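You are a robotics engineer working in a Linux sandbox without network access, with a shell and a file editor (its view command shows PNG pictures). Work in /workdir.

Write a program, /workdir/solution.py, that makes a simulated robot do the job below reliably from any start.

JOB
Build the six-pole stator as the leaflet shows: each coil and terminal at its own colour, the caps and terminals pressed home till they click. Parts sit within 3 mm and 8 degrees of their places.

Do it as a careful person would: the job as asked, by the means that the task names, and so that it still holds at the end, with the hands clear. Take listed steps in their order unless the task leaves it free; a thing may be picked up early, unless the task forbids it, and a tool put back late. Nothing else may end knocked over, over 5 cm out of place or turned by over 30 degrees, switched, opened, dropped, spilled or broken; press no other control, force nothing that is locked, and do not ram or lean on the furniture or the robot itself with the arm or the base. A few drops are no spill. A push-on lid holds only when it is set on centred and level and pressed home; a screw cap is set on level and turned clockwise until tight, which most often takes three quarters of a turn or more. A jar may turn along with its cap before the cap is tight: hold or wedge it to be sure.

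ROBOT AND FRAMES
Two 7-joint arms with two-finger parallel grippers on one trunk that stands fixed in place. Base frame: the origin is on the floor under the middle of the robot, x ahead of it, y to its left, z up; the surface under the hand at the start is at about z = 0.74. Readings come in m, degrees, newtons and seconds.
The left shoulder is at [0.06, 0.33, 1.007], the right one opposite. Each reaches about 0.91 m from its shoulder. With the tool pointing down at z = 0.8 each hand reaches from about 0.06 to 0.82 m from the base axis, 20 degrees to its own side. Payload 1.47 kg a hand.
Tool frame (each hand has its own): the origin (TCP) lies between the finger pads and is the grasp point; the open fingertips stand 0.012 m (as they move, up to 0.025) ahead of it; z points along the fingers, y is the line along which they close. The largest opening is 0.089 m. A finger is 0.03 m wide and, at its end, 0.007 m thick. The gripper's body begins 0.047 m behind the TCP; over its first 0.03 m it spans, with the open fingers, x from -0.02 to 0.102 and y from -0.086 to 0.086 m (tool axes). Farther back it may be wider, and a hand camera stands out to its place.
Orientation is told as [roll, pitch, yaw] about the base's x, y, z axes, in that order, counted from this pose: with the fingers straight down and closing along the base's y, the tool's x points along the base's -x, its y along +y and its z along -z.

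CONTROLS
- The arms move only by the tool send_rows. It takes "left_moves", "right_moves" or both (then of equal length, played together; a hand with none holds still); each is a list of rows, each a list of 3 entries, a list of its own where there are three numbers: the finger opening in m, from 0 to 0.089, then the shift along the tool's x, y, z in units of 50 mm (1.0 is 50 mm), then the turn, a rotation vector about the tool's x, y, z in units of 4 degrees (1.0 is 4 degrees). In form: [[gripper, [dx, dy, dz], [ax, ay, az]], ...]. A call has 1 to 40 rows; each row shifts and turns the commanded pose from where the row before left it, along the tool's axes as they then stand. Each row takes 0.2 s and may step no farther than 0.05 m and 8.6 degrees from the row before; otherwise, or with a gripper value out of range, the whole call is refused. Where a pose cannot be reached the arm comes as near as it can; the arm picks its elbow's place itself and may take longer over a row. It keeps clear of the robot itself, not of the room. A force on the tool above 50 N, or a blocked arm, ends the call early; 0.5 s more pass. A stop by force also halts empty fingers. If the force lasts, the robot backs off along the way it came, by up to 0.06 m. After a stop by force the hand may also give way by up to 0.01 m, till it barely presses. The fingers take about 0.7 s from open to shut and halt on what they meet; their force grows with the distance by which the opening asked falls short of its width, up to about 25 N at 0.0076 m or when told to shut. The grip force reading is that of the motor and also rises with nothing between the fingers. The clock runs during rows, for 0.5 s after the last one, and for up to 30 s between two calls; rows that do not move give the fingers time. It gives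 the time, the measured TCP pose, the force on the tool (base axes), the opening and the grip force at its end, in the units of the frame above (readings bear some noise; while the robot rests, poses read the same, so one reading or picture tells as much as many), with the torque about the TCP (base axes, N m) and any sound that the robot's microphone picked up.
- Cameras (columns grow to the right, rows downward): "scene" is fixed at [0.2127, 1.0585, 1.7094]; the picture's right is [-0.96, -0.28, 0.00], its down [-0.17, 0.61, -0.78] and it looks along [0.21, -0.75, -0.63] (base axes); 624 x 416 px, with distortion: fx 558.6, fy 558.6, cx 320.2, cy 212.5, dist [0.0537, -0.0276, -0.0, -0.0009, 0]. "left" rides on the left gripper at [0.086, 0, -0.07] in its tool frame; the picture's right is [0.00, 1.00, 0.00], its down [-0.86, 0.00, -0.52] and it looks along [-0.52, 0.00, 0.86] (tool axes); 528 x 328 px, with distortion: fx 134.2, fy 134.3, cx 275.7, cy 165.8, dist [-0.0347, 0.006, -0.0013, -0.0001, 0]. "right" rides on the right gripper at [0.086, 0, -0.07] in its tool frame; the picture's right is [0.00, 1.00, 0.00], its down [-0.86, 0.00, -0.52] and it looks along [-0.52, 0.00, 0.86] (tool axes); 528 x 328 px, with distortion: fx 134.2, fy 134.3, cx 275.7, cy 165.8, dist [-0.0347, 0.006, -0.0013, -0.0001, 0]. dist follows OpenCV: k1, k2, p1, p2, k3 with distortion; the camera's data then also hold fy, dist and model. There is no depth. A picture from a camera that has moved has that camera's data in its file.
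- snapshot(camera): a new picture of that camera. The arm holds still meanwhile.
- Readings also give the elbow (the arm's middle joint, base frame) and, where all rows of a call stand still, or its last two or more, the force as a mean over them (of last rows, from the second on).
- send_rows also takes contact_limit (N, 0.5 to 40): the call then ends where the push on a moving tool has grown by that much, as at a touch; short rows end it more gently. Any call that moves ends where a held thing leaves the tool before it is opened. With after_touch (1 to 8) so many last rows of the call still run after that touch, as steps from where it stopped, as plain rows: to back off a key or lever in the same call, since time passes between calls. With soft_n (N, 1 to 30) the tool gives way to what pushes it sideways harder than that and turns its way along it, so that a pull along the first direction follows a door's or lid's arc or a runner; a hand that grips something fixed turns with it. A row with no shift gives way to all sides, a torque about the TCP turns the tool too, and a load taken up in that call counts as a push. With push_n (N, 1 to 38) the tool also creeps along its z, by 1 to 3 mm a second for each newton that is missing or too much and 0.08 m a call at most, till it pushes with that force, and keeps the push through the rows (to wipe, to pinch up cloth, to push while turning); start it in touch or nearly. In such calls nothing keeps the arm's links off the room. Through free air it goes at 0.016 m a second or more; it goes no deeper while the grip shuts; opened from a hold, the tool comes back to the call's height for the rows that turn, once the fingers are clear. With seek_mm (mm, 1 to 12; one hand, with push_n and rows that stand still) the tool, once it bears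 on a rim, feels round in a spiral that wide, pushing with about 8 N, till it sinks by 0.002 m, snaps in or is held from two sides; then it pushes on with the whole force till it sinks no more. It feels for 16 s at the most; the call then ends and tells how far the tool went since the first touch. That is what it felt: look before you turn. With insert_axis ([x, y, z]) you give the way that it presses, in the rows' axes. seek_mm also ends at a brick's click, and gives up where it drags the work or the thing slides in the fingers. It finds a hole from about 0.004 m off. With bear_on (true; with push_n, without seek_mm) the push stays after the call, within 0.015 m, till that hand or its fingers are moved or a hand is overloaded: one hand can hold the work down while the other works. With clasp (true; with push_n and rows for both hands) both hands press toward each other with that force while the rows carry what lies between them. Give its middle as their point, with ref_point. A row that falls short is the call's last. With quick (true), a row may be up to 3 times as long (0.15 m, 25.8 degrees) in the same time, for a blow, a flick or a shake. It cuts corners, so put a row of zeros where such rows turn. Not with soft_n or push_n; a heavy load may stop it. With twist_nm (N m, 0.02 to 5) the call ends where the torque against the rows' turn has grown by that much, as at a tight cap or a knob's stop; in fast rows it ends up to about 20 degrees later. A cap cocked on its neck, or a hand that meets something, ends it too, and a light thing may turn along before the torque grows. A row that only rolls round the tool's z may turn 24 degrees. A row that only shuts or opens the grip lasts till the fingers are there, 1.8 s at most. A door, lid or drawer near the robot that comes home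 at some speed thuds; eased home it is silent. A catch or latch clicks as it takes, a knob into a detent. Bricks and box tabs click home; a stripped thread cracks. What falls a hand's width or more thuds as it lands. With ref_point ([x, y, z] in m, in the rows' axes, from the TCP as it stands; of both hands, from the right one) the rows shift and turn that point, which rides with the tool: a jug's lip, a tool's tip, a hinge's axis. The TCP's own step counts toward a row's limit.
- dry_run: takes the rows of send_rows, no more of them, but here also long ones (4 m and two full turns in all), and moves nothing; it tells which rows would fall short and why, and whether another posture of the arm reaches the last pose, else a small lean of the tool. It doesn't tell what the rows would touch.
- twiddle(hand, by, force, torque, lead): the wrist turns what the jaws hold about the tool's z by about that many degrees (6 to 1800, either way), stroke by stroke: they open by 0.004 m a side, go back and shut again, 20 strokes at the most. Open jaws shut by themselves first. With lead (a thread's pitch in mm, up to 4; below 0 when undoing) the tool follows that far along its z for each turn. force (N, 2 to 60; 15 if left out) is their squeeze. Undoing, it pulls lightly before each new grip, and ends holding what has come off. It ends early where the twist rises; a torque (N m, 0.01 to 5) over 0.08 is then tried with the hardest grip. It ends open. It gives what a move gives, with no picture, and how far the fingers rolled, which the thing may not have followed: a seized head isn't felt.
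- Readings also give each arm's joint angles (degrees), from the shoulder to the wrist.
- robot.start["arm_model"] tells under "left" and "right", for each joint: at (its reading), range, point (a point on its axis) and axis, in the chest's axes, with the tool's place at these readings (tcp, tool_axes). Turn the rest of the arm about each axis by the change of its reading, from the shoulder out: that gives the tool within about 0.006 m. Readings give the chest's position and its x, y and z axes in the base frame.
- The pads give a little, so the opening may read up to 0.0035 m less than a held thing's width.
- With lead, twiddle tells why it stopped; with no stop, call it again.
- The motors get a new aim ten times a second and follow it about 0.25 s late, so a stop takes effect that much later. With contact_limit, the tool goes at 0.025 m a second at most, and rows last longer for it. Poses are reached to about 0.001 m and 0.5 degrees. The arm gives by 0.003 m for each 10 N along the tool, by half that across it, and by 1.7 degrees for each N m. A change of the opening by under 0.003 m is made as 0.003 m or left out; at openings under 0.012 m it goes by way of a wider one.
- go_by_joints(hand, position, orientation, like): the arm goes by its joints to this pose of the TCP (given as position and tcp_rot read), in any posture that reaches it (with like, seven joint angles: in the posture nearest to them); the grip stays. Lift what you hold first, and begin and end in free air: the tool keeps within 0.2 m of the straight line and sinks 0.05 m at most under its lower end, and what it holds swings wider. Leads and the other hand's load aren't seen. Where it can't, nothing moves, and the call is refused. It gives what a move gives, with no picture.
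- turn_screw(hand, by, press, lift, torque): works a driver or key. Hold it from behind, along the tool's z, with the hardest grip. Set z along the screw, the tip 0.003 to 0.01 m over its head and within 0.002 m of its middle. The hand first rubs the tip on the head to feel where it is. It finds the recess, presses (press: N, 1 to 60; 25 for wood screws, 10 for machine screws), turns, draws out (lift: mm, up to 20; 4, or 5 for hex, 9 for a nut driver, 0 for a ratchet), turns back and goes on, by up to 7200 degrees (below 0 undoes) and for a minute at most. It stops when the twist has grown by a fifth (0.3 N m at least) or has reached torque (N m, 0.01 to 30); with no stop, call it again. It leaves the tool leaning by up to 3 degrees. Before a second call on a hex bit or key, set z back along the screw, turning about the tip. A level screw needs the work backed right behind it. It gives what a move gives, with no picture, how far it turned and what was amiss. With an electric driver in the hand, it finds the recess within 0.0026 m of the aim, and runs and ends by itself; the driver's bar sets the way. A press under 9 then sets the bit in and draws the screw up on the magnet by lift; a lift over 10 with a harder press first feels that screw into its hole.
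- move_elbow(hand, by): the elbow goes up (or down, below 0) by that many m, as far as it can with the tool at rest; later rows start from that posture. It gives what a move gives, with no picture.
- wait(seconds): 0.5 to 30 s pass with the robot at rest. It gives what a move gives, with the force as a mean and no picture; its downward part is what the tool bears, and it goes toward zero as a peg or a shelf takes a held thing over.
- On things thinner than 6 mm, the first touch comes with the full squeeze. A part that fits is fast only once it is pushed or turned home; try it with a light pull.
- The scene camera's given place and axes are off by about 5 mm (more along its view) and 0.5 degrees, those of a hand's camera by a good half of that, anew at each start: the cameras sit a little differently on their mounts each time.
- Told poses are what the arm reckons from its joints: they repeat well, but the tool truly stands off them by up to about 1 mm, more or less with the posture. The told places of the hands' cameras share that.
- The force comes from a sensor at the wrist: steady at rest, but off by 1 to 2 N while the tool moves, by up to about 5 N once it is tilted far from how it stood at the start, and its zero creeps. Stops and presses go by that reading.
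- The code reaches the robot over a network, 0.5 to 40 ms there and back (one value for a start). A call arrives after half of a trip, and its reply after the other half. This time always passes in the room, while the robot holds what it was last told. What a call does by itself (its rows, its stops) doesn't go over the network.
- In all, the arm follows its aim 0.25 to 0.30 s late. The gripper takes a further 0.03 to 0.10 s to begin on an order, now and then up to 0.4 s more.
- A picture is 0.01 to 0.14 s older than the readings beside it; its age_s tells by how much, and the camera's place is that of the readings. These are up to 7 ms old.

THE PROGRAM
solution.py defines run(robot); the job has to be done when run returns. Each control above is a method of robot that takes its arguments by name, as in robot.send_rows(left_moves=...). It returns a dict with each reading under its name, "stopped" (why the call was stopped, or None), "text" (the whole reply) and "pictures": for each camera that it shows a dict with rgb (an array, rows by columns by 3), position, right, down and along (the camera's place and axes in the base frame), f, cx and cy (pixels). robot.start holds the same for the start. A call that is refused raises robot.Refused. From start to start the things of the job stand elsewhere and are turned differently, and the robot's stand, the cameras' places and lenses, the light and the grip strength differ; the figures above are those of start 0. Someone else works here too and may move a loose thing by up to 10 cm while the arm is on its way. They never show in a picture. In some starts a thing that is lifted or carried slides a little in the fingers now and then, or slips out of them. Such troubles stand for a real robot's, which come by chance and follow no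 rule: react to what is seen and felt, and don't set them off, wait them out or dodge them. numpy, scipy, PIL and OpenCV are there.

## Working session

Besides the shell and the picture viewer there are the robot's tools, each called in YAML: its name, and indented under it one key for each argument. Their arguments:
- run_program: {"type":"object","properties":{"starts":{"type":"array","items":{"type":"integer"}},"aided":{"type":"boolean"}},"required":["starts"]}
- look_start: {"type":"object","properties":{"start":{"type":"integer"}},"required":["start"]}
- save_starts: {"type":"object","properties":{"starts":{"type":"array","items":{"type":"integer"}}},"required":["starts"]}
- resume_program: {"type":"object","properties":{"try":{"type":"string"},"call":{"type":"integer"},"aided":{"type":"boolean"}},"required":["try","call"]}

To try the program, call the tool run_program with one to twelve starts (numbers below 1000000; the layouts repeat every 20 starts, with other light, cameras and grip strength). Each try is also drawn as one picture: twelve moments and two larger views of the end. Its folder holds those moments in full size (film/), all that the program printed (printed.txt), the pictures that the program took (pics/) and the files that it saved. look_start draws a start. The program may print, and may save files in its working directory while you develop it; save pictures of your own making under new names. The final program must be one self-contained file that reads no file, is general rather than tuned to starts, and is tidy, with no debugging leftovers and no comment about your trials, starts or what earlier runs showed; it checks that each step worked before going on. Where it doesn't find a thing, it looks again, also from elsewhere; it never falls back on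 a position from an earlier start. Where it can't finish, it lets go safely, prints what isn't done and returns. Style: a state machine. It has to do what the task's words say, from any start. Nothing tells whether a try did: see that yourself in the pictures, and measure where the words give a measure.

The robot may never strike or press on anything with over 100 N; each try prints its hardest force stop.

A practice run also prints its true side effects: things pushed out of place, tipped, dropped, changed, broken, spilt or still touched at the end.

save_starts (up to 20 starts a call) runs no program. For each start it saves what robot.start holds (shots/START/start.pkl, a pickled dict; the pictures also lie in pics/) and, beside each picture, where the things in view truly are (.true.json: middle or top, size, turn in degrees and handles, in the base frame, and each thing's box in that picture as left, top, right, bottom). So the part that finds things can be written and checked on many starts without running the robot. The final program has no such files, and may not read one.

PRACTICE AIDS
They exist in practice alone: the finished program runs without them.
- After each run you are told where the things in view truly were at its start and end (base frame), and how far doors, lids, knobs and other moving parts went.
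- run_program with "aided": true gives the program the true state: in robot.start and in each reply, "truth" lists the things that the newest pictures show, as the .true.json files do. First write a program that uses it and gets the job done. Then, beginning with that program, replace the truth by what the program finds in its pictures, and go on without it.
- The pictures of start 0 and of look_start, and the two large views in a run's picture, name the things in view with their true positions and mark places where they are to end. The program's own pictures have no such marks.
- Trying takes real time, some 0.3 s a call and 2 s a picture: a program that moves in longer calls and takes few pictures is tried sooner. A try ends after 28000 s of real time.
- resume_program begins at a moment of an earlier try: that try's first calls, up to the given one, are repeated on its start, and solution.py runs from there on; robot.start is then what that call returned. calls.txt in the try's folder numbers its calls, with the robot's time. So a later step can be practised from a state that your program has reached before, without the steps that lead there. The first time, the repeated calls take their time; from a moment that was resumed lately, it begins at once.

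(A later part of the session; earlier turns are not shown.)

```bash
cd /workdir; cat src/c_shapes.py src/e_find.py
```

```text
# ------------------------------------------------------------------ what the things look like

# Tints are (red - green, blue - green), in logarithms relative to the mat. Each colour is a line between
# two tints, how far from that line it may lie, and its range of brightness.
COLOURS = {
    'mat': ((0, 0), (0.02, -0.01), 0.1, -0.8, 0.4),
    'dark': ((0.08, -0.05), (0.35, -0.2), 0.17, -4, -0.45),
    'grey': ((0.16, -0.11), (0.28, -0.22), 0.09, -1.5, 0.7),
    'white': ((0.17, -0.15), (0.27, -0.23), 0.09, -0.15, 2),
    'cream': ((0.25, -0.38), (0.32, -0.58), 0.11, -0.7, 1),
    'wood': ((0.43, -0.43), (0.52, -0.6), 0.11, -0.9, 0.7),
    'brass': ((0.27, -0.42), (0.45, -1.2), 0.22, -1.1, 1),
    'track': ((0.45, -0.33), (0.75, -0.56), 0.14, -1, 0.8),
    'wire': ((0.6, -0.2), (1.15, -0.35), 0.26, -2, 0),
    'red': ((0.85, -0.23), (2.5, -0.3), 0.27, -2.2, 0.4),
    'green': ((-0.15, -0.48), (-1, -0.95), 0.22, -1.7, 0.5),
    'yellow': ((0.4, -0.9), (0.5, -2.5), 0.22, -1.3, 0.9),
}

# A convex solid in mm. `crisp`: its edges show in pictures. `upper`: the top's outline, if it tapers.
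Prism = namedtuple('Prism', 'colour outline bottom top crisp upper', defaults=(True, None))


class Shape:
    """A rigid form made of prisms, with lines (outline, height) drawn on it."""

    def __init__(self, prisms, lines=(), spacing=2.0):
        self.hulls, self.planes, self.colours = [], [], [list(COLOURS).index(p.colour) for p in prisms]
        edges, triangles, owners = [], [], []
        for number, prism in enumerate(prisms):
            low = np.insert(np.array(prism.outline, float), 2, prism.bottom, axis=1) * MM
            high = np.insert(np.array(prism.outline if prism.upper is None else prism.upper, float), 2, prism.top, axis=1) * MM
            next_low, next_high = np.roll(low, -1, 0), np.roll(high, -1, 0)
            side, up = unit(np.cross(next_low - low, high - low)), np.tile(UP, (len(low), 1))
            self.hulls.append(np.r_[low, high])
            self.planes.append(np.r_[np.c_[side, -(side * low).sum(1)], [[*UP, -high[0, 2]], [*-UP, low[0, 2]]]])
            triangles += [*zip(low, next_low, high), *zip(next_low, next_high, high),
                          *((high.mean(0), a, b) for a, b in zip(high, next_high)),
                          *((low.mean(0), b, a) for a, b in zip(low, next_low))]
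            owners += [number] * 4 * len(low)
            if prism.crisp:
                edges += [*zip(low, next_low, side, -up), *zip(high, next_high, side, up),
                          *zip(low, high, side, np.roll(side, 1, 0))]
        for outline, height in lines:
            points = np.insert(np.array(outline, float), 2, height, axis=1) * MM
            edges += [(a, b, UP, UP) for a, b in zip(points, points[1:])]
        self.corners = np.concatenate(self.hulls)
        self.centre = (self.corners.min(0) + self.corners.max(0)) / 2
        self.radius = np.linalg.norm(self.corners - self.centre, axis=1).max()
        if spacing:
            self.sample_faces(np.array(triangles), np.array(self.colours)[owners], spacing * MM)
        if edges:
            self.sample_edges(np.array(edges), max(1.2, spacing / 2) * MM)

    def sample_faces(self, triangles, colours, spacing):
        spans = triangles[:, 1:] - triangles[:, :1]
        normals = np.cross(spans[:, 0], spans[:, 1])
        areas = np.cumsum(np.linalg.norm(normals, axis=1) / 2)
        which = np.searchsorted(areas, np.arange(spacing ** 2 / 2, areas[-1], spacing ** 2))
        shares = np.arange(len(which))[:, None] * [0.75488, 0.56984] % 1
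        shares = np.where(shares.sum(1, keepdims=True) > 1, 1 - shares, shares)
        points, normals = triangles[which, 0] + (spans[which] * shares[..., None]).sum(1), unit(normals[which])
        bare = self.gap(points + 0.1 * MM * normals) > 0
        self.points, self.normals, self.paint, self.patch = points[bare], normals[bare], colours[which][bare], spacing ** 2

    def sample_edges(self, edges, spacing):
        lengths = np.linalg.norm(edges[:, 1] - edges[:, 0], axis=1)
        counts = np.maximum(1, ((lengths - 1.6 * MM) / spacing).astype(int) + 1)
        start, end, first, second = np.repeat(edges, counts, 0).transpose(1, 0, 2)
        along = np.concatenate([np.arange(count) - (count - 1) / 2 for count in counts])[:, None] * spacing
        self.edge_ways, self.edge_faces = unit(end - start), np.stack([first, second], 1)
        self.edge_points = (start + end) / 2 + along * self.edge_ways
        bend = (first * second).sum(1)
        self.edge_sharp = (bend < 0.9) | (bend > 0.99999)

    def gap(self, points):
        """About how far each point is from the form; below zero inside."""
        return np.min([(planes[:, :3] @ points.T + planes[:, 3:]).max(0) for planes in self.planes], axis=0)

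    def entry(self, eye, rays):
        """How far each ray from the eye goes till it meets the form, and which colour it meets."""
        depths, colours = np.full(len(rays), np.inf), np.zeros(len(rays), int)
        for hull, planes, colour in zip(self.hulls, self.planes, self.colours):
            near = within_ball(rays, hull.mean(0) - eye, np.linalg.norm(hull - hull.mean(0), axis=1).max())
            rates = planes[:, :3] @ rays[near].T + 1e-12
            steps = -(planes[:, :3] @ eye + planes[:, 3] + 2e-5)[:, None] / rates
            enter, leave = np.where(rates < 0, steps, 0).max(0), np.where(rates > 0, steps, np.inf).min(0)
            hit = (enter > 0) & (enter < leave) & (enter < depths[near])
            depths[near[hit]], colours[near[hit]] = enter[hit], colour
        return depths, colours

    def edges_seen_from(self, eye):
        sight = self.edge_points - eye
        facing = ((self.edge_faces * sight[:, None]).sum(2) < 0).sum(1)
        shown = np.flatnonzero((facing == 1) | ((facing == 2) & self.edge_sharp))
        return shown[self.entry(eye, unit(sight[shown]))[0] > np.linalg.norm(sight[shown], axis=1) - 0.3 * MM]


def unit(vectors):
    return vectors / np.linalg.norm(vectors, axis=-1, keepdims=True)


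def within_ball(rays, way, radius):
    """The numbers of the rays that pass through a ball."""
    slack = way @ way - radius ** 2
    return np.flatnonzero(rays @ way > np.sqrt(slack)) if slack > 0 else np.arange(len(rays))


def box(x0, x1, y0, y1=None):
    y0, y1 = (-y0, y0) if y1 is None else sorted((y0, y1))
    return [(x0, y0), (x1, y0), (x1, y1), (x0, y1)]


def arc(radius, first, last, count):
    angles = np.radians(np.linspace(first, last, count))
    return radius * np.c_[np.cos(angles), np.sin(angles)]


def disc(radius, centre=(0, 0), count=24):
    return arc(radius, 0, 360, count + 1)[:-1] + centre


def turned(outline, degrees):
    return np.array(outline, float) @ turn('z', degrees)[:2, :2].T


def closed(outline):
    return np.r_[outline, outline[:1]]


def sector(inner, outer, first, last):
    return np.r_[arc(outer, first, last, 3), arc(inner, last, first, 2)]


MARKS = {30: 'red', 90: 'yellow', 150: 'green', 210: 'red', 270: 'yellow', 330: 'green'}
SOCKETS = {210: 'red', 180: 'green', 150: 'yellow'}
STUDS = (0, 112, -112)


def housing_shape():
    prisms, lines = [], [(arc(28, 0, 360, 49), 6)]
    cheek = np.array([(59.1, 4.9), (81.2, 13), (79.4, 21.6), (76.6, 30), (59.1, 23.2)])
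    for angle, colour in MARKS.items():
        walls = (cheek, cheek[::-1] * (1, -1), [(67.3, -7.9), (81.2, -13), (82.3, 0), (81.2, 13), (67.3, 7.9)],
                 turned([(62.8, -9.4), (81.4, -12.3), (82.3, 0), (81.4, 12.3), (62.8, 9.4)], 30))
        prisms += [Prism('grey', turned(wall, angle), 0, 51.15, False) for wall in walls]
        prisms += [Prism('grey', sector(28.5, 68, angle + a, angle + a + 30), 0, 5.95, False) for a in (0, 30)]
        prisms.append(Prism(colour, sector(68.3, 82.3, angle - 9, angle + 9), 51, 51.25, False))
        lines.append((closed(np.r_[arc(67.75, angle - 9, angle + 9, 5), arc(82.4, angle + 9, angle - 9, 5)]), 51.25))
        lines += [(arc(radius, angle + 11, angle + 49, 10), 51.2) for radius in (73.4, 82.3)]
        lines += [(turned([(67.3, 7.9 * s), (59.1, 4.9 * s), (59.1, 15 * s)], angle), 51.2) for s in (1, -1)]
    for angle in STUDS:
        place = turned((76, 0), angle)
        prisms += [Prism('grey', disc(5.5, place), 51.2, 75), Prism('grey', disc(2.5, place), 75, 90.5)]
    return Shape(prisms, lines, 4)


def coil_shape(colour):
    return Shape([Prism(colour, box(-7.9, 7.9, 9.8), 53.4, 68),
                  Prism('dark', box(10, 11.5, 17), 0, 54.4), Prism('dark', box(-11.5, -10, 17), 0, 54.4),
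                  Prism('grey', [(-17, -14), (-11.5, -17), (-11.5, 17), (-17, 14)], 11, 45),
                  Prism('grey', [(11.5, -4.6), (19.9, -7.6), (19.9, 7.6), (11.5, 4.6)], 11, 45),
                  Prism('wire', box(-10, 10, 15.5), 4, 50.4, False), Prism('wire', box(-10, 10, 12), 1, 53.9, False)])


def wedge_shape():
    return Shape([Prism('cream', box(-6.9, 6.9, 3.8), 54, 67.5),
                  Prism('cream', [(-11.2, -3.75), (6.25, -13.8), (9, -9.2), (9, 9.2), (6.25, 13.8), (-11.2, 3.75)], 0, 54)])


def ring_shape():
    prisms = [Prism('dark', sector(44.5, 62, a, a + 20), 0, 9, False) for a in range(-170, 190, 20)]
    prisms += [Prism('track', sector(46.5, 59.8, a, a + 20), 9, 9.4, False) for a in range(-130, 130, 20)]
    prisms += [Prism(colour, disc(8.6, turned((52.9, 0), angle)), 9, 14) for angle, colour in SOCKETS.items()]
    lines = [(arc(radius + side, -130, 130, 60), 9.4) for radius in (47.4, 52.9, 58.4) for side in (-1.4, 1.4)]
    ear = np.r_[[(62, -8.2)], arc(8.2, -90, 90, 9) + (76, 0), [(62, 8.2)]]
    for angle in STUDS:
        prisms.append(Prism('dark', turned(ear, angle), 0, 9, False))
        lines += [(turned(ear, angle), 9), (turned(closed(disc(3.2, (76, 0), 12)), angle), 9)]
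    return Shape(prisms, lines, 3)


def cap_shape():
    return Shape([Prism('white', disc(7.5), 0, 13), Prism('white', disc(7.5), 13, 15, upper=disc(5.6)),
                  Prism('dark', disc(2.7, count=8), -0.05, 1, False)], spacing=1.3)


def terminal_shape(colour):
    return Shape([Prism('brass', disc(2.4, count=16), 0, 12), Prism(colour, disc(7), 12, 32),
                  Prism('brass', disc(3.5, count=16), 32, 37)], spacing=1.3)


HOLES = (-42, 0, 42)


def block_shape():
    tabs = [Prism('grey', box(-11, 11, 60 * s, 82 * s), 0, 4, False) for s in (1, -1)]
    return Shape([Prism('wood', box(-14, 14, 60), 0, 18)] + tabs, [(closed(disc(3, (0, y), 12)), 18) for y in HOLES], 3)


def leaflet_shape():
    return Shape([Prism('white', box(0, 190, 212), 0, 262, False, box(136, 138, 212))], spacing=12)


@functools.lru_cache(maxsize=None)
def hand_shape(opening):
    """The gripper with its camera and wrist, in the tool's frame, for an opening in mm."""
    half, tip = opening / 2, tip_ahead(opening * MM) / MM
    prisms = [Prism('white', box(-30, 30, 62), -120, -47, False), Prism('white', box(30, 104, 30), -115, -47, False),
              Prism('white', disc(55, count=8), -300, -100, False)]
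    for s in (1, -1):
        prisms += [Prism('dark', box(-15, 15, s * half, s * (half + 7.2)), tip - 40, tip, False),
                   Prism('dark', box(-8, 8, s * half, s * (half + 14)), tip - 40, tip - 11, False),
                   Prism('dark', box(-12, 12, s * half, s * (half + 18)), tip - 53, tip - 39, False),
                   Prism('dark', box(-14, 14, s * half, s * (half + 36)), -77, tip - 50, False)]
    return Shape(prisms, spacing=0)


# ------------------------------------------------------------------ finding things

BENCH = ((0.16, -0.72), (0.98, 0.72))
ROUND = ('cap', 'terminal')
FIXTURES = ('housing', 'leaflet', 'block')
UPRIGHT, LYING, IN_BLOCK = np.eye(4), turn('y', 90), shift(z=5.6 * MM)

# For each kind: a point on it (mm) with the colour that shows there (its own, if none is given),
# the ways it usually rests, and the ways it may rest after a fall.
Looks = namedtuple('Looks', 'key colour usual fallen')
LOOKS = {
    'housing': Looks((0, 75, 51), 'yellow', [UPRIGHT], []),
    'leaflet': Looks((20, 0, 38), 'white', [UPRIGHT], []),
    'ring': Looks((-52.9, 0, 13), 'green', [UPRIGHT], []),
    'block': Looks((0, 20, 17), 'wood', [UPRIGHT], []),
    'coil': Looks((0, 0, 62), '', [UPRIGHT], [LYING @ turn('z', roll) for roll in (0, 42, 90, 180, 270, 318)]),
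    'wedge': Looks((0, 0, 35), 'cream', [UPRIGHT], [LYING @ turn('z', roll) for roll in (0, 120, 240)]),
    'terminal': Looks((0, 0, 22), '', [LYING, IN_BLOCK], []),
    'cap': Looks((0, 0, 8), 'white', [UPRIGHT], [LYING, turn('y', 180)]),
}


def is_upright(pose):
    return pose[2, 2] > 0.96


def is_square(pose):
    """Whether it stands or lies exactly level, as on the bare mat."""
    return min(abs(pose[2, 2]), np.linalg.norm(pose[2, :2])) < 0.002


def resting(shape, attitude):
    return shift(z=TABLE + max(0, -apply(attitude, shape.corners)[:, 2].min())) @ attitude


def votes_for(views, colour, height, area):
    """A grid of points at one height, and how well the pictures agree on a colour at each."""
    grid = np.stack(np.meshgrid(*(np.arange(low, high, 4 * MM) for low, high in zip(*area)), [height]), -1)[:, :, 0]
    total, weight = np.zeros(grid.shape[:2]), np.full(grid.shape[:2], 3.0)
    for view in views:
        points = apply(inverse(view.pose), grid)
        cells, distances = view.camera.cells(points), np.linalg.norm(points, axis=-1)
        share = (distances < view.depth[cells]) / distances ** 2
        behind = view.known[cells]
        total += share * (view.rewards[list(COLOURS).index(colour), cells] - (behind > 0) * np.maximum(view.rewards[behind, cells], 0))
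        weight += share
    return grid, ndimage.gaussian_filter(total / weight, 0.8)


def find_mat(views):
    """The lowest and highest x and y of the mat."""
    for view in views:
        view.hide_behind([])
    grid, votes = votes_for(views, 'mat', TABLE, BENCH)
    return np.percentile(grid[ndimage.binary_opening(votes > 0.15, iterations=3)][:, :2], (0, 100), axis=0)


def spots_of(views, colour, height, area, known):
    """Where a colour shows at one height, outside the known things; the clearest places first."""
    grid, votes = votes_for(views, colour, height, area)
    peaks = (votes == ndimage.maximum_filter(votes, 7)) & (votes > 0.05)
    spots = grid[peaks][np.argsort(-votes[peaks])]
    for thing in known:
        spots = spots[thing.shape.gap(apply(inverse(thing.pose), spots)) > (0.02 if thing.kind == 'leaflet' else 0)]
    return spots


def quality(views, thing):
    """How well the pictures bear the thing out: up to 1, and about -1 where they show the bare mat there.

    Each of its colours counts, small patches too. Also tells over how many pixels it shows.
    """
    shape = thing.shape
    rewards, areas = np.sum([view.rewards_of(shape, thing.pose[None], 1) for view in views], axis=0)[:, 0]
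    rewards, areas = np.bincount(shape.paint, rewards), np.bincount(shape.paint, areas)
    return np.sqrt(areas) @ (rewards / (areas + 8)) / (np.sqrt(areas).sum() + 1e-9), areas.sum()


def merit_of(views, thing):
    """Its quality, less where the pictures suit it just as well all around, as on a bare table of its colour."""
    step = 0.6 * thing.shape.radius + 0.015
    rewards, areas = likeness(views, thing.shape, [shift(*way) @ thing.pose for way in disc(step, count=8)], 5)
    around = max(0, np.percentile(rewards / (areas + 15), 65) + 0.15)
    return quality(views, thing)[0] - (0 if thing.kind in ('housing', 'leaflet') else around)


def settle(views, thing, poses, spread):
    """Tries the thing in the poses, and moves it to the best place near the two best of them."""
    shape = thing.shape
    every = max(1, len(shape.points) // 300)
    rewards, areas = likeness(views, shape, poses, every)
    order = np.argsort(-rewards)
    thing.pose = poses[order[0]]
    if (rewards / (areas + 15)).max() > -0.35:
        other = next((i for i in order if apart(poses[i], thing.pose)[1] > 50), None)
        poses = [climb(views, shape, poses[i], spread, every=every) for i in (order[0], other) if i is not None]
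        thing.pose = poses[likeness(views, shape, poses)[0].argmax()]


def overlap(one, other):
    if np.linalg.norm(one.centre - other.centre) > one.shape.radius + other.shape.radius:
        return False
    for a, b in ((one, other), (other, one)):
        inner = (a.shape.points - 3.5 * MM * a.shape.normals)[::5]
        if (b.shape.gap(apply(inverse(b.pose) @ a.pose, inner)) < -2.1 * MM).mean() > 0.06:
            return True
    return False


def has_room(guess, things):
    """Whether it can be there among the things. Only a standing terminal reaches into one, the block."""
    holders = ['block'] if guess.kind == 'terminal' and is_upright(guess.pose) else []
    return [thing.kind for thing in things if overlap(guess, thing)] == holders


def find(views, wanted, known, area, fallen=False):
    """Looks for the wanted things, given as (kind, colour), among the known ones. Gives those found."""
    wanted, found = list(wanted), []
    for kind, looks in LOOKS.items():
        guesses = []
        for colour in sorted({colour for name, colour in wanted if name == kind}):
            for view in views:
                view.hide_behind([*known, *found])
            shape = shape_of(kind, colour)
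            spread = freedom([max(4, 80 * shape.radius)] * 2 + [0], [0, 0, 12])
            for attitude in looks.usual + (looks.fallen if fallen else []):
                rest = resting(shape, attitude)
                key = apply(rest, np.array(looks.key) * MM)
                angles = [0] if kind in ROUND and abs(rest[2, 2]) > 0.5 else range(-75, 76, 15) if kind == 'leaflet' else range(0, 360, 15)
                for spot in spots_of(views, looks.colour or colour, key[2], area, [*known, *found])[:6 + 3 * wanted.count((kind, colour))]:
                    guess = Thing(kind, colour, None)
                    settle(views, guess, [shift(*spot) @ turn('z', a) @ shift(*-key) @ rest for a in angles], spread)
                    guesses.append((merit_of(views, guess), guess))
        for merit, guess in sorted(guesses, key=lambda entry: -entry[0]):
            log('    guess', fmt(guess), merit)
            if merit > 0.15 and (kind, guess.colour) in wanted and has_room(guess, [*known, *found]):
                wanted.remove((kind, guess.colour))
                found.append(guess)
                log('    found', fmt(guess), merit)
    return found


def refine(views, thing, others, spread):
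    """Fits a resting thing's edges to the pictures, either way round. Tells what share of them was found."""
    if thing.kind == 'leaflet':
        return 1.0
    for view in views:
        view.hide_behind(others)
    turns = {'housing': (0, 180), 'coil': (0, 180), 'wedge': range(0, 360, 60), 'terminal': (0, 180)}.get(thing.kind, (0,))
    centre, start, results = thing.centre, thing.pose, []
    if thing.kind in ('housing', 'terminal'):
        centre = apply(start, (0, 0, 22 * MM))
    for angle in turns if (start[2, 2] > 0.9) != (thing.kind == 'terminal') else (0,):
        pose = shift(*centre) @ turn('z', angle) @ shift(*-centre) @ start
        thing.pose = climb(views, thing.shape, pose, np.minimum(spread, freedom([4, 4, 2], [5, 5, 12])),
                           every=max(1, len(thing.shape.points) // 600))
        share = adjust(views, [(thing, shift(*centre), spread)], others)[0]
        results.append((share + quality(views, thing)[0], share, thing.pose))
    log('    refined', [(round(float(r[0]), 2), round(float(r[1]), 2)) for r in results])
    _, share, thing.pose = max(results, key=lambda result: result[0])
    return share
```

```bash
cd /workdir; cat src/d_sight.py; cat mk.sh dev/rec.py dev/lib.py dev/lg.py dev/ed.py; cat /tmp/t23.py
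```

```text
# ------------------------------------------------------------------ seeing

class Thing:
    """Something on the mat: its kind, colour, form and pose."""

    def __init__(self, kind, colour, pose):
        self.kind, self.colour, self.pose = kind, colour, pose
        self.shape = shape_of(kind, colour)

    @property
    def centre(self):
        return apply(self.pose, self.shape.centre)

    def __str__(self):
        return f'{self.colour} {self.kind}'.strip()


@functools.lru_cache(maxsize=None)
def shape_of(kind, colour):
    maker = {'housing': housing_shape, 'coil': coil_shape, 'wedge': wedge_shape, 'ring': ring_shape, 'cap': cap_shape,
             'terminal': terminal_shape, 'block': block_shape, 'leaflet': leaflet_shape}[kind]
    return maker(colour) if colour else maker()


def nudge(change):
    """The pose for a small change: three shifts and a rotation vector."""
    return shift(*change[:3]) @ spin(change[3:])


def camera_pose(picture):
    pose = shift(*picture['position'])
    pose[:3, :3] = Rotation.from_matrix(np.c_[picture['right'], picture['down'], picture['along']]).as_matrix()
    return pose


class Camera:
    """A hand's camera: its lens, its told mount, and the error of that mount once it is measured."""

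    def __init__(self, picture, tool):
        self.focal = np.array([picture['f'], picture.get('fy', picture['f'])])
        self.middle = np.array([picture['cx'], picture['cy']])
        self.lens = np.array(picture.get('dist', np.zeros(5)), float)
        self.height, self.width = picture['rgb'].shape[:2]
        self.mount, self.error = inverse(tool) @ camera_pose(picture), np.zeros(6)
        target = (np.mgrid[:self.height, :self.width][::-1].reshape(2, -1).T - self.middle) / self.focal
        flat = target
        for _ in range(12):
            flat = flat + target - self.distort(flat)
        self.rays = unit(np.insert(flat, 2, 1, axis=1))
        self.field = np.abs(flat).max(0)
        self.mat = self.mat_colour(picture['rgb'])

    @staticmethod
    def mat_colour(rgb):
        """The logarithm of the mat's colour: it is the bluest large area in sight."""
        logs = np.log(cv2.blur(rgb, (5, 5))[::3, ::3].reshape(-1, 3) + 6.0)
        blueness = logs[:, 2] - logs[:, 0]
        return np.median(logs[blueness > np.percentile(blueness, 95) - 0.15], axis=0)

    def suits(self, rgb):
        """For each colour, how well each pixel suits it, from 0 to 1."""
        red, green, blue = np.log(rgb.reshape(-1, 3).T + 6) - self.mat[:, None].astype(np.float32)
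        redness, blueness, brightness, suits = red - green, blue - green, (red + green + blue) / 3, []
        for (x0, y0), (x1, y1), radius, darkest, brightest in COLOURS.values():
            x, y, dx, dy = redness - x0, blueness - y0, x1 - x0, y1 - y0
            share = np.clip((x * dx + y * dy) / (dx * dx + dy * dy), 0, 1)
            off = ((x - share * dx) ** 2 + (y - share * dy) ** 2) / radius ** 2
            off += (brightness - np.clip(brightness, darkest, brightest)) ** 2 / 0.15 ** 2
            suits.append(1 / (1 + off * off * off))
        return np.array(suits)

    def distort(self, flat):
        k1, k2, p1, p2, k3 = self.lens
        x, y = flat[..., 0], flat[..., 1]
        r2 = x * x + y * y
        gain = 1 + r2 * (k1 + r2 * (k2 + r2 * k3)) + 2 * p1 * y + 2 * p2 * x
        return np.stack([x * gain + p2 * r2, y * gain + p1 * r2], -1)

    def pixels(self, points):
        """Column and row of points given in the camera's frame."""
        flat = points[..., :2] / np.maximum(points[..., 2:], 1e-4)
        return self.distort(np.clip(flat, -1.1 * self.field, 1.1 * self.field)) * self.focal + self.middle

    def cells(self, points):
        """The numbers of the pixels that show the points; the picture's rim stands for all outside it."""
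        pixels = np.clip(self.pixels(points) + 0.5, 0, (self.width - 1, self.height - 1)).astype(int)
        return pixels[..., 1] * self.width + pixels[..., 0]


class View:
    """One picture, with how well each pixel suits each colour."""

    def __init__(self, camera, picture, opening):
        self.camera, self.told, self.slack = camera, camera_pose(picture), np.zeros(6)
        self.tool = self.told @ inverse(camera.mount)
        self.rgb = picture['rgb'].astype(np.float32)
        suits = camera.suits(self.rgb)
        self.rewards = (1.25 * suits - 0.25 - 0.75 * suits[0] * (1 - suits)).astype(np.float16)
        self.drawings, self.screens = {}, None
        cells, _, _ = self.draw(hand_shape(round(opening / MM)), self.tool)
        covered = np.pad(np.zeros((camera.height - 2, camera.width - 2), np.uint8), 1, constant_values=1)
        covered.flat[cells] = 1
        self.covered = cv2.dilate(covered, np.ones((5, 5), np.uint8)).ravel() > 0
        self.hide_behind([])

    @property
    def pose(self):
        return self.told @ nudge(self.camera.error + self.slack)

    def draw(self, shape, pose):
        """The pixels that a form covers, with its depth and colour there."""
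        seen = inverse(self.pose) @ pose
        cells = within_ball(self.camera.rays, apply(seen, shape.centre), shape.radius)
        depths, colours = shape.entry(inverse(seen)[:3, 3], self.camera.rays[cells] @ seen[:3, :3])
        hit = np.isfinite(depths)
        return cells[hit], depths[hit].astype(np.float32), colours[hit].astype(np.uint8)

    def hide_behind(self, things):
        """From now on, what lies behind these things or behind the hand doesn't count."""
        poses = [thing.pose for thing in things]
        if self.screens is not None and len(poses) == len(self.screens) and all(a is b for a, b in zip(poses, self.screens)):
            return
        self.screens, depth = poses, np.full(len(self.covered), 9, np.float32)
        self.known = np.zeros(len(depth), np.uint8)
        for thing in things:
            if thing not in self.drawings or self.drawings[thing][0] is not thing.pose:
                self.drawings[thing] = (thing.pose, *self.draw(thing.shape, thing.pose))
            _, cells, depths, colours = self.drawings[thing]
            front = depths < depth[cells]
            depth[cells[front]], self.known[cells[front]] = depths[front], colours[front]
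        self.depth = cv2.erode(depth.reshape(self.rgb.shape[:2]), np.ones((3, 3), np.uint8)).ravel() + 3 * MM
        self.depth[self.covered] = 0

    def rewards_of(self, shape, poses, every):
        """For each pose and each patch of the form's surface: its reward and its visible area, in pixels."""
        seen = inverse(self.pose) @ poses
        turns = seen[:, :3, :3].transpose(0, 2, 1)
        points, normals = shape.points[::every] @ turns + seen[:, None, :3, 3], shape.normals[::every] @ turns
        cells, distances = self.camera.cells(points), np.sqrt(np.einsum('...i,...i', points, points))
        facing = np.maximum(-np.einsum('...i,...i', points, normals), 0) * (distances < self.depth[cells])
        areas = facing / distances ** 3 * (shape.patch * every * self.camera.focal[0] ** 2)
        return areas * self.rewards[shape.paint[::every], cells], areas

    def edges(self, thing, reach):
        """Finds a thing's edges within `reach` pixels of where its pose puts them.

        Gives the edge points in the camera's frame, how far each lies from the edge found (pixels),
        how that changes as the point moves, and a weight.
        """
        seen = inverse(self.pose) @ thing.pose
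        shown = thing.shape.edges_seen_from(inverse(seen)[:3, 3])
        points = apply(seen, thing.shape.edge_points[shown])
        pixels = self.camera.pixels(points)
        ways = self.camera.pixels(points + MM * thing.shape.edge_ways[shown] @ seen[:3, :3].T) - pixels
        lengths = np.linalg.norm(ways, axis=1)
        good = (np.linalg.norm(points, axis=1) < self.depth[self.camera.cells(points)]) & (lengths > 0.2)
        points, pixels, ways, lengths = points[good], pixels[good], unit(ways[good]), lengths[good]
        if len(points) == 0:
            return points, lengths, points, lengths
        across, steps = ways[:, ::-1] * (-1, 1), np.arange(-reach - 0.75, reach + 0.76, 0.25)
        lines = [(pixels + side * ways)[:, None] + steps[:, None] * across[:, None] for side in (-0.5, 0.5)]
        profile = sum(cv2.remap(self.rgb, line.astype(np.float32), None, cv2.INTER_CUBIC) for line in lines) / 2
        slope, steps = np.linalg.norm(profile[:, 4:] - profile[:, :-4], axis=2), steps[3:-3]
        peaks = np.where((slope[:, 1:-1] >= slope[:, :-2]) & (slope[:, 1:-1] > slope[:, 2:]), slope[:, 1:-1], 0)
        best, rows = (peaks * np.exp(-0.5 * (steps / (0.6 * reach)) ** 2)).argmax(1), np.arange(len(points))
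        before, peak, after = (slope[rows, best + i] for i in range(3))
        found = steps[best] + 0.125 * (before - after) / np.minimum(before - 2 * peak + after, -1e-6)
        weights = np.clip((peaks[rows, best] - 8) / 25, 0, 1) * np.sqrt(np.minimum(lengths, 1))
        rates = np.stack([((self.camera.pixels(points + step) - pixels) * across).sum(1) for step in np.eye(3) * 1e-5], 1) / 1e-5
        return points, -np.where(weights > 0, found, 0), rates, weights


def freedom(shifts, turns):
    """How far a pose may be off along and about each axis, from mm and degrees."""
    return np.r_[np.array(shifts) * MM, np.radians(turns)]


def likeness(views, shape, poses, every=1):
    """The summed reward of each pose, and the area that it is summed over."""
    return sum(np.sum(view.rewards_of(shape, np.array(poses), every), axis=2) for view in views)


def climb(views, shape, pose, spread, every=1, frame=np.eye(4)):
    """The pose nearby whose colours suit the pictures best. `spread` holds along and about the frame's axes."""
    random, scale = np.random.default_rng(0), 1.0
    while scale > 0.12:
        changes = random.normal(size=(10, 6)) * spread * scale
        changes = np.r_[np.zeros((1, 6)), changes, -changes]
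        centre, moves = apply(pose, shape.centre), np.tile(np.eye(4), (len(changes), 1, 1))
        moves[:, :3, :3] = Rotation.from_rotvec(changes[:, 3:] @ frame[:3, :3].T).as_matrix()
        moves[:, :3, 3] = centre - moves[:, :3, :3] @ centre + changes[:, :3] @ frame[:3, :3].T
        rewards, areas = likeness(views, shape, moves @ pose, every)
        pose = moves[rewards.argmax()] @ pose
        scale *= 0.9 if rewards.max() - rewards[0] > 0.02 * areas[0] else 0.5
    return pose


def adjust(views, loose, others=(), reaches=(2.5, 2, 1.5, 1.2), mounts=False):
    """Moves things till their edges lie on those in the pictures.

    `loose` lists (thing, frame, freedom): each thing moves along and about its frame's axes, about as far as
    its freedom says. With `mounts`, the camera of the views is corrected too. Tells what share of each
    thing's edges was found.
    """
    size = 6 * (len(loose) + len(views) + 1)
    slack = freedom([0.4] * 3, [0.08] * 3) * (1 if len(views) > 1 else 1e-3)
    mount = freedom([3] * 3, [0.3] * 3) * (1 if mounts else 1e-4)
    prior = np.concatenate([spread for _, _, spread in loose] + [slack] * len(views) + [mount]) ** -2.0
    starts, state, camera = [thing.pose for thing, _, _ in loose], np.zeros(size), views[0].camera
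    error = camera.error
    for view in views:
        view.slack = np.zeros(6)
    for reach in reaches:
        blocks, misses, weights, owners = [], [], [], []
        for v, view in enumerate(views):
            for t, (thing, frame, _) in enumerate(loose):
                view.hide_behind([other for other in [*others, *(entry[0] for entry in loose)] if other is not thing])
                points, miss, rates, weight = view.edges(thing, reach)
                local = inverse(frame) @ view.pose
                local_rates = rates @ local[:3, :3].T
                block = np.zeros((len(points), size // 6, 6))
                block[:, t] = np.c_[local_rates, np.cross(apply(local, points), local_rates)]
                block[:, len(loose) + v] = block[:, -1] = -np.c_[rates, np.cross(points, rates)]
                blocks.append(block.reshape(-1, size))
                misses.append(miss), weights.append(weight), owners.append(np.full(len(miss), t))
        jacobian, miss, weight, owner = (np.concatenate(rows) for rows in (blocks, misses, weights, owners))
        step = np.zeros(size)
        for _ in range(6):
            weighted = jacobian.T * (weight / (1 + ((miss + jacobian @ step) / (0.25 * reach)) ** 2) / 0.6 ** 2)
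            step = -np.linalg.solve(weighted @ jacobian + np.diag(prior), weighted @ miss + prior * state)
        state += step
        changes = state.reshape(-1, 6)
        for (thing, frame, _), start, change in zip(loose, starts, changes):
            thing.pose = frame @ nudge(change) @ inverse(frame) @ start
        for view, change in zip(views, changes[len(loose):]):
            view.slack = change.copy()
        camera.error = error + changes[-1]
    found = (np.abs(miss + jacobian @ step) < 0.5) & (weight > 0.1)
    return [found[owner == t].sum() / max((owner == t).sum(), 10) for t in range(len(loose))]


def best_fit(views, thing, poses, frame, spread, others, reaches=(2.5, 2, 1.5, 1.2)):
    """Fits the thing's edges from each of the poses and keeps the best. Tells what share of them was found."""
    results = []
    for pose in poses:
        thing.pose = pose
        results.append((adjust(views, [(thing, frame, spread)], others, reaches)[0], thing.pose))
    share, thing.pose = max(results, key=lambda result: result[0])
    return share
#!/bin/bash
# mk.sh final | mk.sh [dev files...]
cd /workdir
if [ "$1" = final ]; then cat src/[a-g]_*.py src/z_run.py | grep -vE '^\s*log\(' > solution.py; else cat src/[a-g]_*.py "$@" dev/rec.py > solution.py; fi
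python3 -c "import ast;ast.parse(open('solution.py').read())"

# ---- dev recorder
import pickle, time as _time, traceback
np.set_printoptions(precision=1,suppress=True,linewidth=190)
SHOTS=[]; STATE=['start']
def fmt(t):
    p=t.pose; tilt=np.degrees(np.arccos(np.clip(p[2,2],-1,1)))
    return f'{str(t):16s} {p[0,3]*1e3:7.1f} {p[1,3]*1e3:7.1f} {p[2,3]*1e3-740:5.1f} yaw {heading(p[:3,0]) if tilt<45 else heading(-p[:3,2]):6.1f} tilt {tilt:5.1f}'
LOG=open('log.txt','w')
def log(*a): print(*a,file=LOG,flush=True)
def off_nominal(b):
    d=b.held@b.move.grasp.tool; return (apply(d,(0,0,0.02))-(0,0,0.02))*1e3,np.degrees(rotvec(d))
class Spy:
    def __init__(s,robot): s.r=robot; s.start=robot.start; s.Refused=robot.Refused; s.last=robot.start; s.n=0
    def snapshot(s,camera):
        r=s.r.snapshot(camera=camera); s.n+=1; b=s.b
        SHOTS.append(dict(tag=STATE[0],cam=camera,pic=r['pictures'][camera],truth=r.get('truth'),last={k:v for k,v in s.last.items() if k not in('pictures','truth')},
            error=b.cameras[b.arm].error.copy(),held=b.held,part=b.move and (b.move.part.kind,b.move.part.colour,b.move.part.pose,b.move.grasp.tool,b.move.goal,b.move.step and tuple(b.move.step)),things=[(t.kind,t.colour,t.pose.copy()) for t in b.things]))
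        log(f'   [{s.n}] shot {len(SHOTS)-1}'); return r
    def __getattr__(s,name):
        f=getattr(s.r,name)
        def g(**k):
            s.n+=1
            try: r=f(**k)
            except s.Refused as e: log('REFUSED',name,e); raise
            if name=='dry_run': return r
            s.last=r; h=k.get('hand') or ('left' if 'left_moves' in k else 'right')
            ex=[l for l in r['text'].split('\n') if not l.startswith(('left_','right_','chest','time','stopped','left joints','right joints'))]
            log(f"   [{s.n}] {name[:4]} {h[0]} t{r['time']:.0f} n{len(k.get(h+'_moves',[]))}",np.array(r[h+'_position'])*1e3,r[h+'_tcp_rot'],'F',r[h+'_contact_force'],'w',round(r[h+'_width']*1e3,1),(r['stopped'] or '')[:60],*ex)
            return r
        return g
def run(robot):
    pickle.dump({k:v for k,v in robot.start.items()},open('start.pkl','wb'))
    spy=Spy(robot); b=spy.b=Builder(spy); state=b.survey
    if 'prepare' in globals(): state=prepare(b) or state
    try:
        while state:
            STATE[0]=state.__name__; log('STATE',STATE[0],getattr(b,'move',None) and (str(b.move.part),b.move.step and b.move.step.angle)); t=_time.process_time(); state=state()
            if _time.process_time()-t>3: log('   cpu',round(_time.process_time()-t,1))
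            if STATE[0] in('survey','search'):
                for t in b.things: log('  ',fmt(t))
                log('missing',b.missing(),b.mat.ravel()*1e3,[(c.error[:3]*1e3,np.degrees(c.error[3:])*10) for c in b.cameras.values()])
                if STATE[0]=='survey': pickle.dump(dict(things=[(t.kind,t.colour,t.pose) for t in b.things],mat=b.mat,errors={a.side:c.error for a,c in b.cameras.items()}),open('world.pkl','wb'))
    except Exception: log(traceback.format_exc()); print(traceback.format_exc()[-600:])
    pickle.dump(SHOTS,open('shots.pkl','wb'))
import sys,pickle,json,time,glob,os
sys.path.insert(0,'/workdir/dev')
from mont import mont
for f in sorted(glob.glob('/workdir/src/[a-y]_*.py')): exec(compile(open(f).read(),f,'exec'))
np.set_printoptions(precision=2,suppress=True,linewidth=190)
def load(run):
    S=pickle.load(open(f'/workdir/runs/{run}/shots.pkl','rb')); cams={}
    p=f'/workdir/runs/{run}/start.pkl'
    if os.path.exists(p):
        st=pickle.load(open(p,'rb'))
        for h in ('left','right'): cams[h]=Camera(st['pictures'][h],tool_pose(st[h+'_position'],st[h+'_tcp_rot']))
    for s in S:
        h=s['cam']; l=s['last']
        if h not in cams: cams[h]=Camera(s['pic'],tool_pose(l[h+'_position'],l[h+'_tcp_rot']))
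    return S,cams
def view(S,cams,i):
    s=S[i]; return View(cams[s['cam']],s['pic'],s['last'][s['cam']+'_width'])
def truths(S):
    out=[]
    for s in S:
        for t in s['truth'] or []:
            n=t['name']; c=np.array(t['centre'])
            if any(np.linalg.norm(c-o[1])<0.004 for o in out): continue
            out.append((t,c))
    T=[]
    for t,c in out:
        n=t['name']; col=n.split('-')[0].split()[0]; P=shift(c[0],c[1],t['foot_top_z'][0])@turn('z',t['yaw'])
        if 'coil' in n: T.append(Thing('coil',col,P@shift(-0.0015)))
        elif 'wedge' in n: T.append(Thing('wedge','',P@shift(0.0011)))
        elif 'ring' in n: T.append(Thing('ring','',P@turn('z',90)))
        elif 'cap' in n: T.append(Thing('cap','',P))
        elif 'terminal' in n and t['size'][2]<0.02: T.append(Thing('terminal',col,P@shift(z=0.007)@turn('y',-90)@shift(z=-0.0185)))
    return T
def overlay(v,things,scale=3,crop=None,mask=True):
    im=cv2.resize(v.rgb.astype(np.uint8),None,fx=scale,fy=scale,interpolation=cv2.INTER_CUBIC)
    if mask:
        m=cv2.resize(v.covered.reshape(v.rgb.shape[:2]).astype(np.uint8),None,fx=scale,fy=scale,interpolation=cv2.INTER_NEAREST)
        im[(m>0)&(cv2.erode(m,np.ones((3,3)))==0)]=(0,255,255)
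    for t in things:
        v.hide_behind([o for o in things if o is not t])
        if hasattr(t.shape,'edge_points'):
            p,miss,r,w=v.edges(t,1.5); uv=v.camera.pixels(p)
        else:
            h=t.shape.hulls[0]; n=len(h)//2; pr=[(i,(i+1)%n) for i in range(n)]+[(i,i+n) for i in range(n)]
            uv=v.camera.pixels(apply(inverse(v.pose)@t.pose,np.concatenate([np.linspace(h[a],h[b],60) for a,b in pr]))); w=np.ones(len(uv)); miss=0*w
        for q,ww,m in zip(uv,w,miss):
            x,y=((q+0.5)*scale-0.5).round().astype(int)
            im[max(y,0):y+1+(scale>3),max(x,0):x+1+(scale>3)]=(0,255,0) if ww>0.1 and abs(m)<0.5 else (255,0,255)
    if crop is not None:
        c=v.camera.pixels(apply(inverse(v.pose),crop[0])); r=crop[1]
        im=cv2.getRectSubPix(im,(2*r*scale,2*r*scale),tuple(float(a) for a in ((c+0.5)*scale).round()))
    return im[::-1,::-1].copy()
def fmt(t):
    p=t.pose; tilt=np.degrees(np.arccos(np.clip(p[2,2],-1,1)))
    return f'{str(t):16s} {p[0,3]*1e3:7.1f} {p[1,3]*1e3:7.1f} {p[2,3]*1e3-740:5.1f} yaw {heading(p[:3,0]) if tilt<45 else heading(-p[:3,2]):6.1f} tilt {tilt:5.1f}'
def log(*a): pass
def shot(S,cams,i):
    s=S[i]; cams[s['cam']].error=s['error']; v=view(S,cams,i); T=[Thing(*t) for t in s['things']]
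    p=s.get('part') and Thing(*s['part'][:3])
    if p and s.get('held') is not None: p.pose=v.tool@s['held']
    return v,T,p
def bright(im,g=.6): return (255*(im/255.)**g).astype(np.uint8)
"""lg.py RUN [from_regex] [n] [-a]: compact log"""
import sys,re
a=[x for x in sys.argv[1:] if x!='-a']; full='-a' in sys.argv
L=open(f'/workdir/runs/{a[0]}/log.txt').read().split('\n'); on=len(a)<2; n=int(a[2]) if len(a)>2 else 80; out=[]; shots=''
for l in L:
    if not on and re.search(a[1],l): on=True
    if not on: continue
    l=re.sub(r'np\.float\d+\(([^)]*)\)',r'\1',l); l=re.sub(r'array\(([^)]*)\)',r'\1',l); l=re.sub(r'(\.\d\d)\d+',r'\1',l); l=re.sub(r'stops so far.*','',l); l=re.sub(r'stopped in row (\d+) \(\w+ hand\): the ',r'STOP\1 ',l)
    if re.match(r'   [a-z]',l) and 'gone' not in l or l.startswith('    p'): continue
    m=re.match(r'   \[(\d+)\] shot (\d+)',l)
    if m: shots+=f'#{m[2]}@{m[1]} '; continue
    if not full and (re.match(r'   \[',l) and not re.search('heard|passed|left the|block',l) or re.match(r'STATE (grasp|carry|release|approach|check|choose|insert|align|press)',l)): continue
    l=re.sub(r'\s+',' ',l).replace('[ ','[').replace(',','').replace('force on the tool','').strip()
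    out.append((shots+l)[:190]); shots=''
    if len(out)>=n: break
print('\n'.join(out))
def sub(f,a,b,n=1):
    f='/workdir/'+(f if '/' in f else [x for x in __import__('glob').glob('src/'+f+'_*.py',root_dir='/workdir')][0])
    s=open(f).read(); assert s.count(a)>=1,(f,a); assert n==0 or s.count(a)==1,('many',a); open(f,'w').write(s.replace(a,b))
def cut(f,a,b,new):
    f='/workdir/'+(f if '/' in f else [x for x in __import__('glob').glob('src/'+f+'_*.py',root_dir='/workdir')][0])
    s=open(f).read(); i=s.index(a); j=s.index(b,i) if b else len(s); open(f,'w').write(s[:i]+new+s[j:])
exec(open('/workdir/dev/lib.py').read())
def setup(run):
    w=pickle.load(open(f'/workdir/runs/{run}/world.pkl','rb')); st=pickle.load(open(f'/workdir/runs/{run}/start.pkl','rb'))
    b=Builder(type('R',(),dict(start=st))); T=[Thing(*t) for t in w['things']]; b.mat=w['mat']; b.things=[t for t in T if t.kind in FIXTURES+('terminal',)]; b.arm=b.arms[1]
    for steps in ORDER[:6]:
        for s in steps:
            p=Thing(s.kind,s.colour,seat_pose(s,b.one('housing'))); b.things.append(p); b.seated[s]=Move(None,p,None,None,None,s,0)
    return b
if __name__=='__main__':
    b=setup('013_start27'); P=b.planner; print([fmt(t) for t in b.things if t.kind in FIXTURES],b.mat)
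    p=[t for t in b.things if t.colour=='yellow' and t.kind=='terminal'][0]; pts=points_of(b.others(p))
    for g in grasps_for(p):
        t=p.pose@g.tool
        if lean_of(t)<66 and P.taking(p,g,pts): print(tool_angles(t).round(),round(g.cost,1),[round(P.strain(a,t),1) for a in b.arms],wrist_of(t))
    print(np.array(P.free_spots(p)).T)
```

```bash
cd /workdir; python3 dev/lg.py 016_start71 'plan green coil.*541' 30 -a; echo; python3 dev/lg.py 016_start64 'dropped' 50
```

```text
plan green coil 541.2 324.6 -0.0 yaw -123.3 tilt 0.0 left Step(kind='coil' colour='green' angle=150) cost 0.6 pick [-0. 0. -123.3] goal [528.7 93.6 746. ] [-0. -0. 149.9]
STATE approach ('green coil' 150)
[142] send l t285 n13 [540.1 323.9 915.3] [0.3 -0.2 -123.1] F [0.3 -0.3 0.2] w 33.6
[143] send l t286 n2 [541.5 324.2 917.3] [-0.4 0.1 -123.6] F [0.2 0.0 0.0] w 33.6
#34@144 [145] send l t289 n11 [541.5 325.1 862.4] [-0.4 0.1 -123.6] F [0.2 0.2 0.1] w 33.6
#35@146 refined [(0.89 0.6) (0.92 0.53)]
seen green coil 541.3 324.4 -0.0 yaw 55.9 tilt 0.0 0.52 (0.39 1806.94) [0.3 179.2]
STATE choose ('green coil' 150)
plan green coil 541.3 324.4 -0.0 yaw 55.9 tilt 0.0 left Step(kind='coil' colour='green' angle=150) cost 0.6 pick [-0. -0. 55.9] goal [528.7 93.6 746. ] [-0. -0. 149.9]
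STATE approach ('green coil' 150)
[147] send l t297 n37 [541.8 324.2 916.8] [0.1 -0.3 55.5] F [0.1 -0.2 0.0] w 33.6
[148] send l t298 n2 [540.9 324.8 915.8] [-0.1 0.2 56.0] F [0.1 0.0 0.1] w 33.6
#36@149 [150] send l t301 n11 [541.3 324.6 861. ] [-0.1 0.2 56.0] F [0.1 -0.2 0.0] w 33.6
#37@151 refined [(0.94 0.58) (1.18 0.7)]
seen green coil 541.3 324.3 -0.0 yaw -123.4 tilt 0.0 0.70 (0.47 1829.63) [0.1 179.3]
STATE choose ('green coil' 150)
plan green coil 541.3 324.3 -0.0 yaw -123.4 tilt 0.0 left Step(kind='coil' colour='green' angle=150) cost 0.6 pick [-0. -0. -123.4] goal [528.7 93.6 746. ] [-0. -0. 149.9]
STATE approach ('green coil' 150)
[152] send l t309 n37 [540.7 325.1 915.5] [0.1 -0.2 -123.5] F [0.3 -0.2 0.0] w 33.6
[153] send l t310 n2 [541.8 324. 916.5] [0.0 0.0 -123.1] F [0.3 -0.2 0.1] w 33.6
#38@154 [155] send l t313 n11 [541.7 324.3 860.8] [-0.1 0.0 -123.1] F [0.0 -0.2 0.0] w 33.6
#39@156 refined [(0.92 0.61) (0.94 0.54)]
seen green coil 541.5 324.1 -0.0 yaw 55.0 tilt 0.0 0.53 (0.39 1832.75) [0.3 178.5]
STATE choose ('green coil' 150)
plan green coil 541.5 324.1 -0.0 yaw 55.0 tilt 0.0 left Step(kind='coil' colour='green' angle=150) cost 0.6 pick [-0. -0. 55.] goal [528.7 93.6 746. ] [-0. -0. 149.9]
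STATE approach ('green coil' 150)
[157] send l t321 n36 [542. 324.6 915.2] [0.2 0.2 55.4] F [0.1 -0.2 -0.1] w 33.6
[158] send l t322 n2 [541.7 323.6 916.9] [-0.2 0.0 54.9] F [0.1 -0.4 0.0] w 33.6
#40@159 [160] send l t324 n11 [541.9 324.1 861.4] [-0.2 0.0 54.9] F [0.0 -0.2 0.1] w 33.6
#41@161 refined [(0.95 0.6) (1.16 0.71)]

STATE dropped ('red coil' 30)
STATE search ('red coil' 30)
#42@181 #43@184 #44@187 #45@189 guess red coil 513.5 274.5 0.0 yaw 27.4 tilt 0.0 0.58
found red coil 513.5 274.5 0.0 yaw 27.4 tilt 0.0 0.58
guess red coil 562.7 14.4 0.0 yaw 144.9 tilt 0.0 0.27
guess red coil 501.0 85.3 -0.0 yaw -69.5 tilt 0.0 0.24
guess red coil 560.8 -226.5 19.9 yaw -17.5 tilt 90.0 -0.08
guess red coil 559.5 -254.8 19.9 yaw -37.1 tilt 90.0 -0.10
guess red coil 565.9 -249.0 17.0 yaw -21.0 tilt 90.0 -0.12
guess red coil 551.1 -266.1 19.9 yaw -53.1 tilt 90.0 -0.14
guess red coil 527.1 -276.8 17.0 yaw -75.6 tilt 90.0 -0.21
guess red coil 521.4 -285.8 17.0 yaw -78.4 tilt 90.0 -0.25
guess red coil 496.0 220.1 19.9 yaw -105.0 tilt 90.0 -0.34
guess red coil 424.0 -140.0 0.0 yaw 180.0 tilt 0.0 -0.34
guess red coil 528.0 216.1 17.0 yaw -75.0 tilt 90.0 -0.36
guess red coil 571.9 292.0 17.0 yaw 15.0 tilt 90.0 -0.36
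guess red coil 543.0 226.3 19.9 yaw -60.0 tilt 90.0 -0.37
guess red coil 528.0 216.1 17.0 yaw -75.0 tilt 90.0 -0.37
guess red coil 528.0 220.1 19.9 yaw -75.0 tilt 90.0 -0.40
refined [(1.3 0.71) (1.1 0.55)]
missing [] [300. -568. 976. 608.] [([1.8 3.9 -2.9] [-0.1 1.8 0.5]) ([0.5 1.6 1. ] [1.5 -2.2 4.5])]
plan red coil 513.2 275.0 -0.0 yaw 24.9 tilt 0.0 left Step(kind='coil' colour='red' angle=30) cost 0.0 pick [0. 0. -155.1] goal [561.6 44.5 746. ] [0. 0. -150.]
#46@192 #47@194 refined [(1.37 0.78) (1.13 0.63)]
seen red coil 513.3 274.9 -0.0 yaw 24.8 tilt 0.0 0.78 (0.59 1832.29) [0.1 0.1]
#48@199 held 0.78 (0.46 1413.46) ([-1.1 -0.2 -1.1] [0.4 -0.3 0. ])
[201] send l t381 n16 [519.9 245.5 927.4] [-0.4 0.3 -154.6] F [-0.1 -0.4 -1.0] w 0.0 STOP5 held thing left the tool; heard: thud
STATE dropped ('red coil' 30)
STATE search ('red coil' 30)
#49@205 #50@207 #51@209 #52@212 guess red coil 523.0 260.0 17.0 yaw 114.2 tilt 90.0 0.65
found red coil 523.0 260.0 17.0 yaw 114.2 tilt 90.0 0.65
guess red coil 523.7 259.5 17.0 yaw 116.4 tilt 90.0 0.61
guess red coil 551.0 202.0 17.0 yaw -65.2 tilt 90.0 0.49
guess red coil 551.1 199.6 17.0 yaw -67.3 tilt 90.0 0.49
guess red coil 353.7 375.4 0.0 yaw 111.5 tilt 0.0 0.47
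guess red coil 538.1 229.8 0.0 yaw -155.0 tilt 0.0 0.32
guess red coil 525.3 260.9 19.9 yaw 114.9 tilt 90.0 0.30
guess red coil 518.3 258.2 19.9 yaw 119.4 tilt 90.0 0.27
guess red coil 558.9 203.8 19.9 yaw -56.9 tilt 90.0 0.27
guess red coil 563.3 29.6 0.0 yaw 110.2 tilt 0.0 0.26
guess red coil 498.4 67.3 -0.0 yaw -73.0 tilt 0.0 0.20
guess red coil 524.7 260.2 19.9 yaw 113.4 tilt 90.0 0.14
guess red coil 543.5 199.6 19.9 yaw -74.8 tilt 90.0 0.14
guess red coil 573.7 59.2 0.0 yaw -134.8 tilt 0.0 0.08
guess red coil 565.5 208.1 17.0 yaw -46.3 tilt 90.0 0.06
guess red coil 568.2 212.9 19.9 yaw -43.3 tilt 90.0 0.05
guess red coil 525.8 260.6 17.0 yaw 115.2 tilt 90.0 0.04
guess red coil 471.8 -19.6 0.0 yaw 70.3 tilt 0.0 0.01
guess red coil 504.9 20.3 19.9 yaw 96.5 tilt 90.0 -0.00
guess red coil 715.4 145.2 0.0 yaw -28.9 tilt 0.0 -0.02
guess red coil 528.3 -107.3 0.0 yaw 162.5 tilt 0.0 -0.03
```

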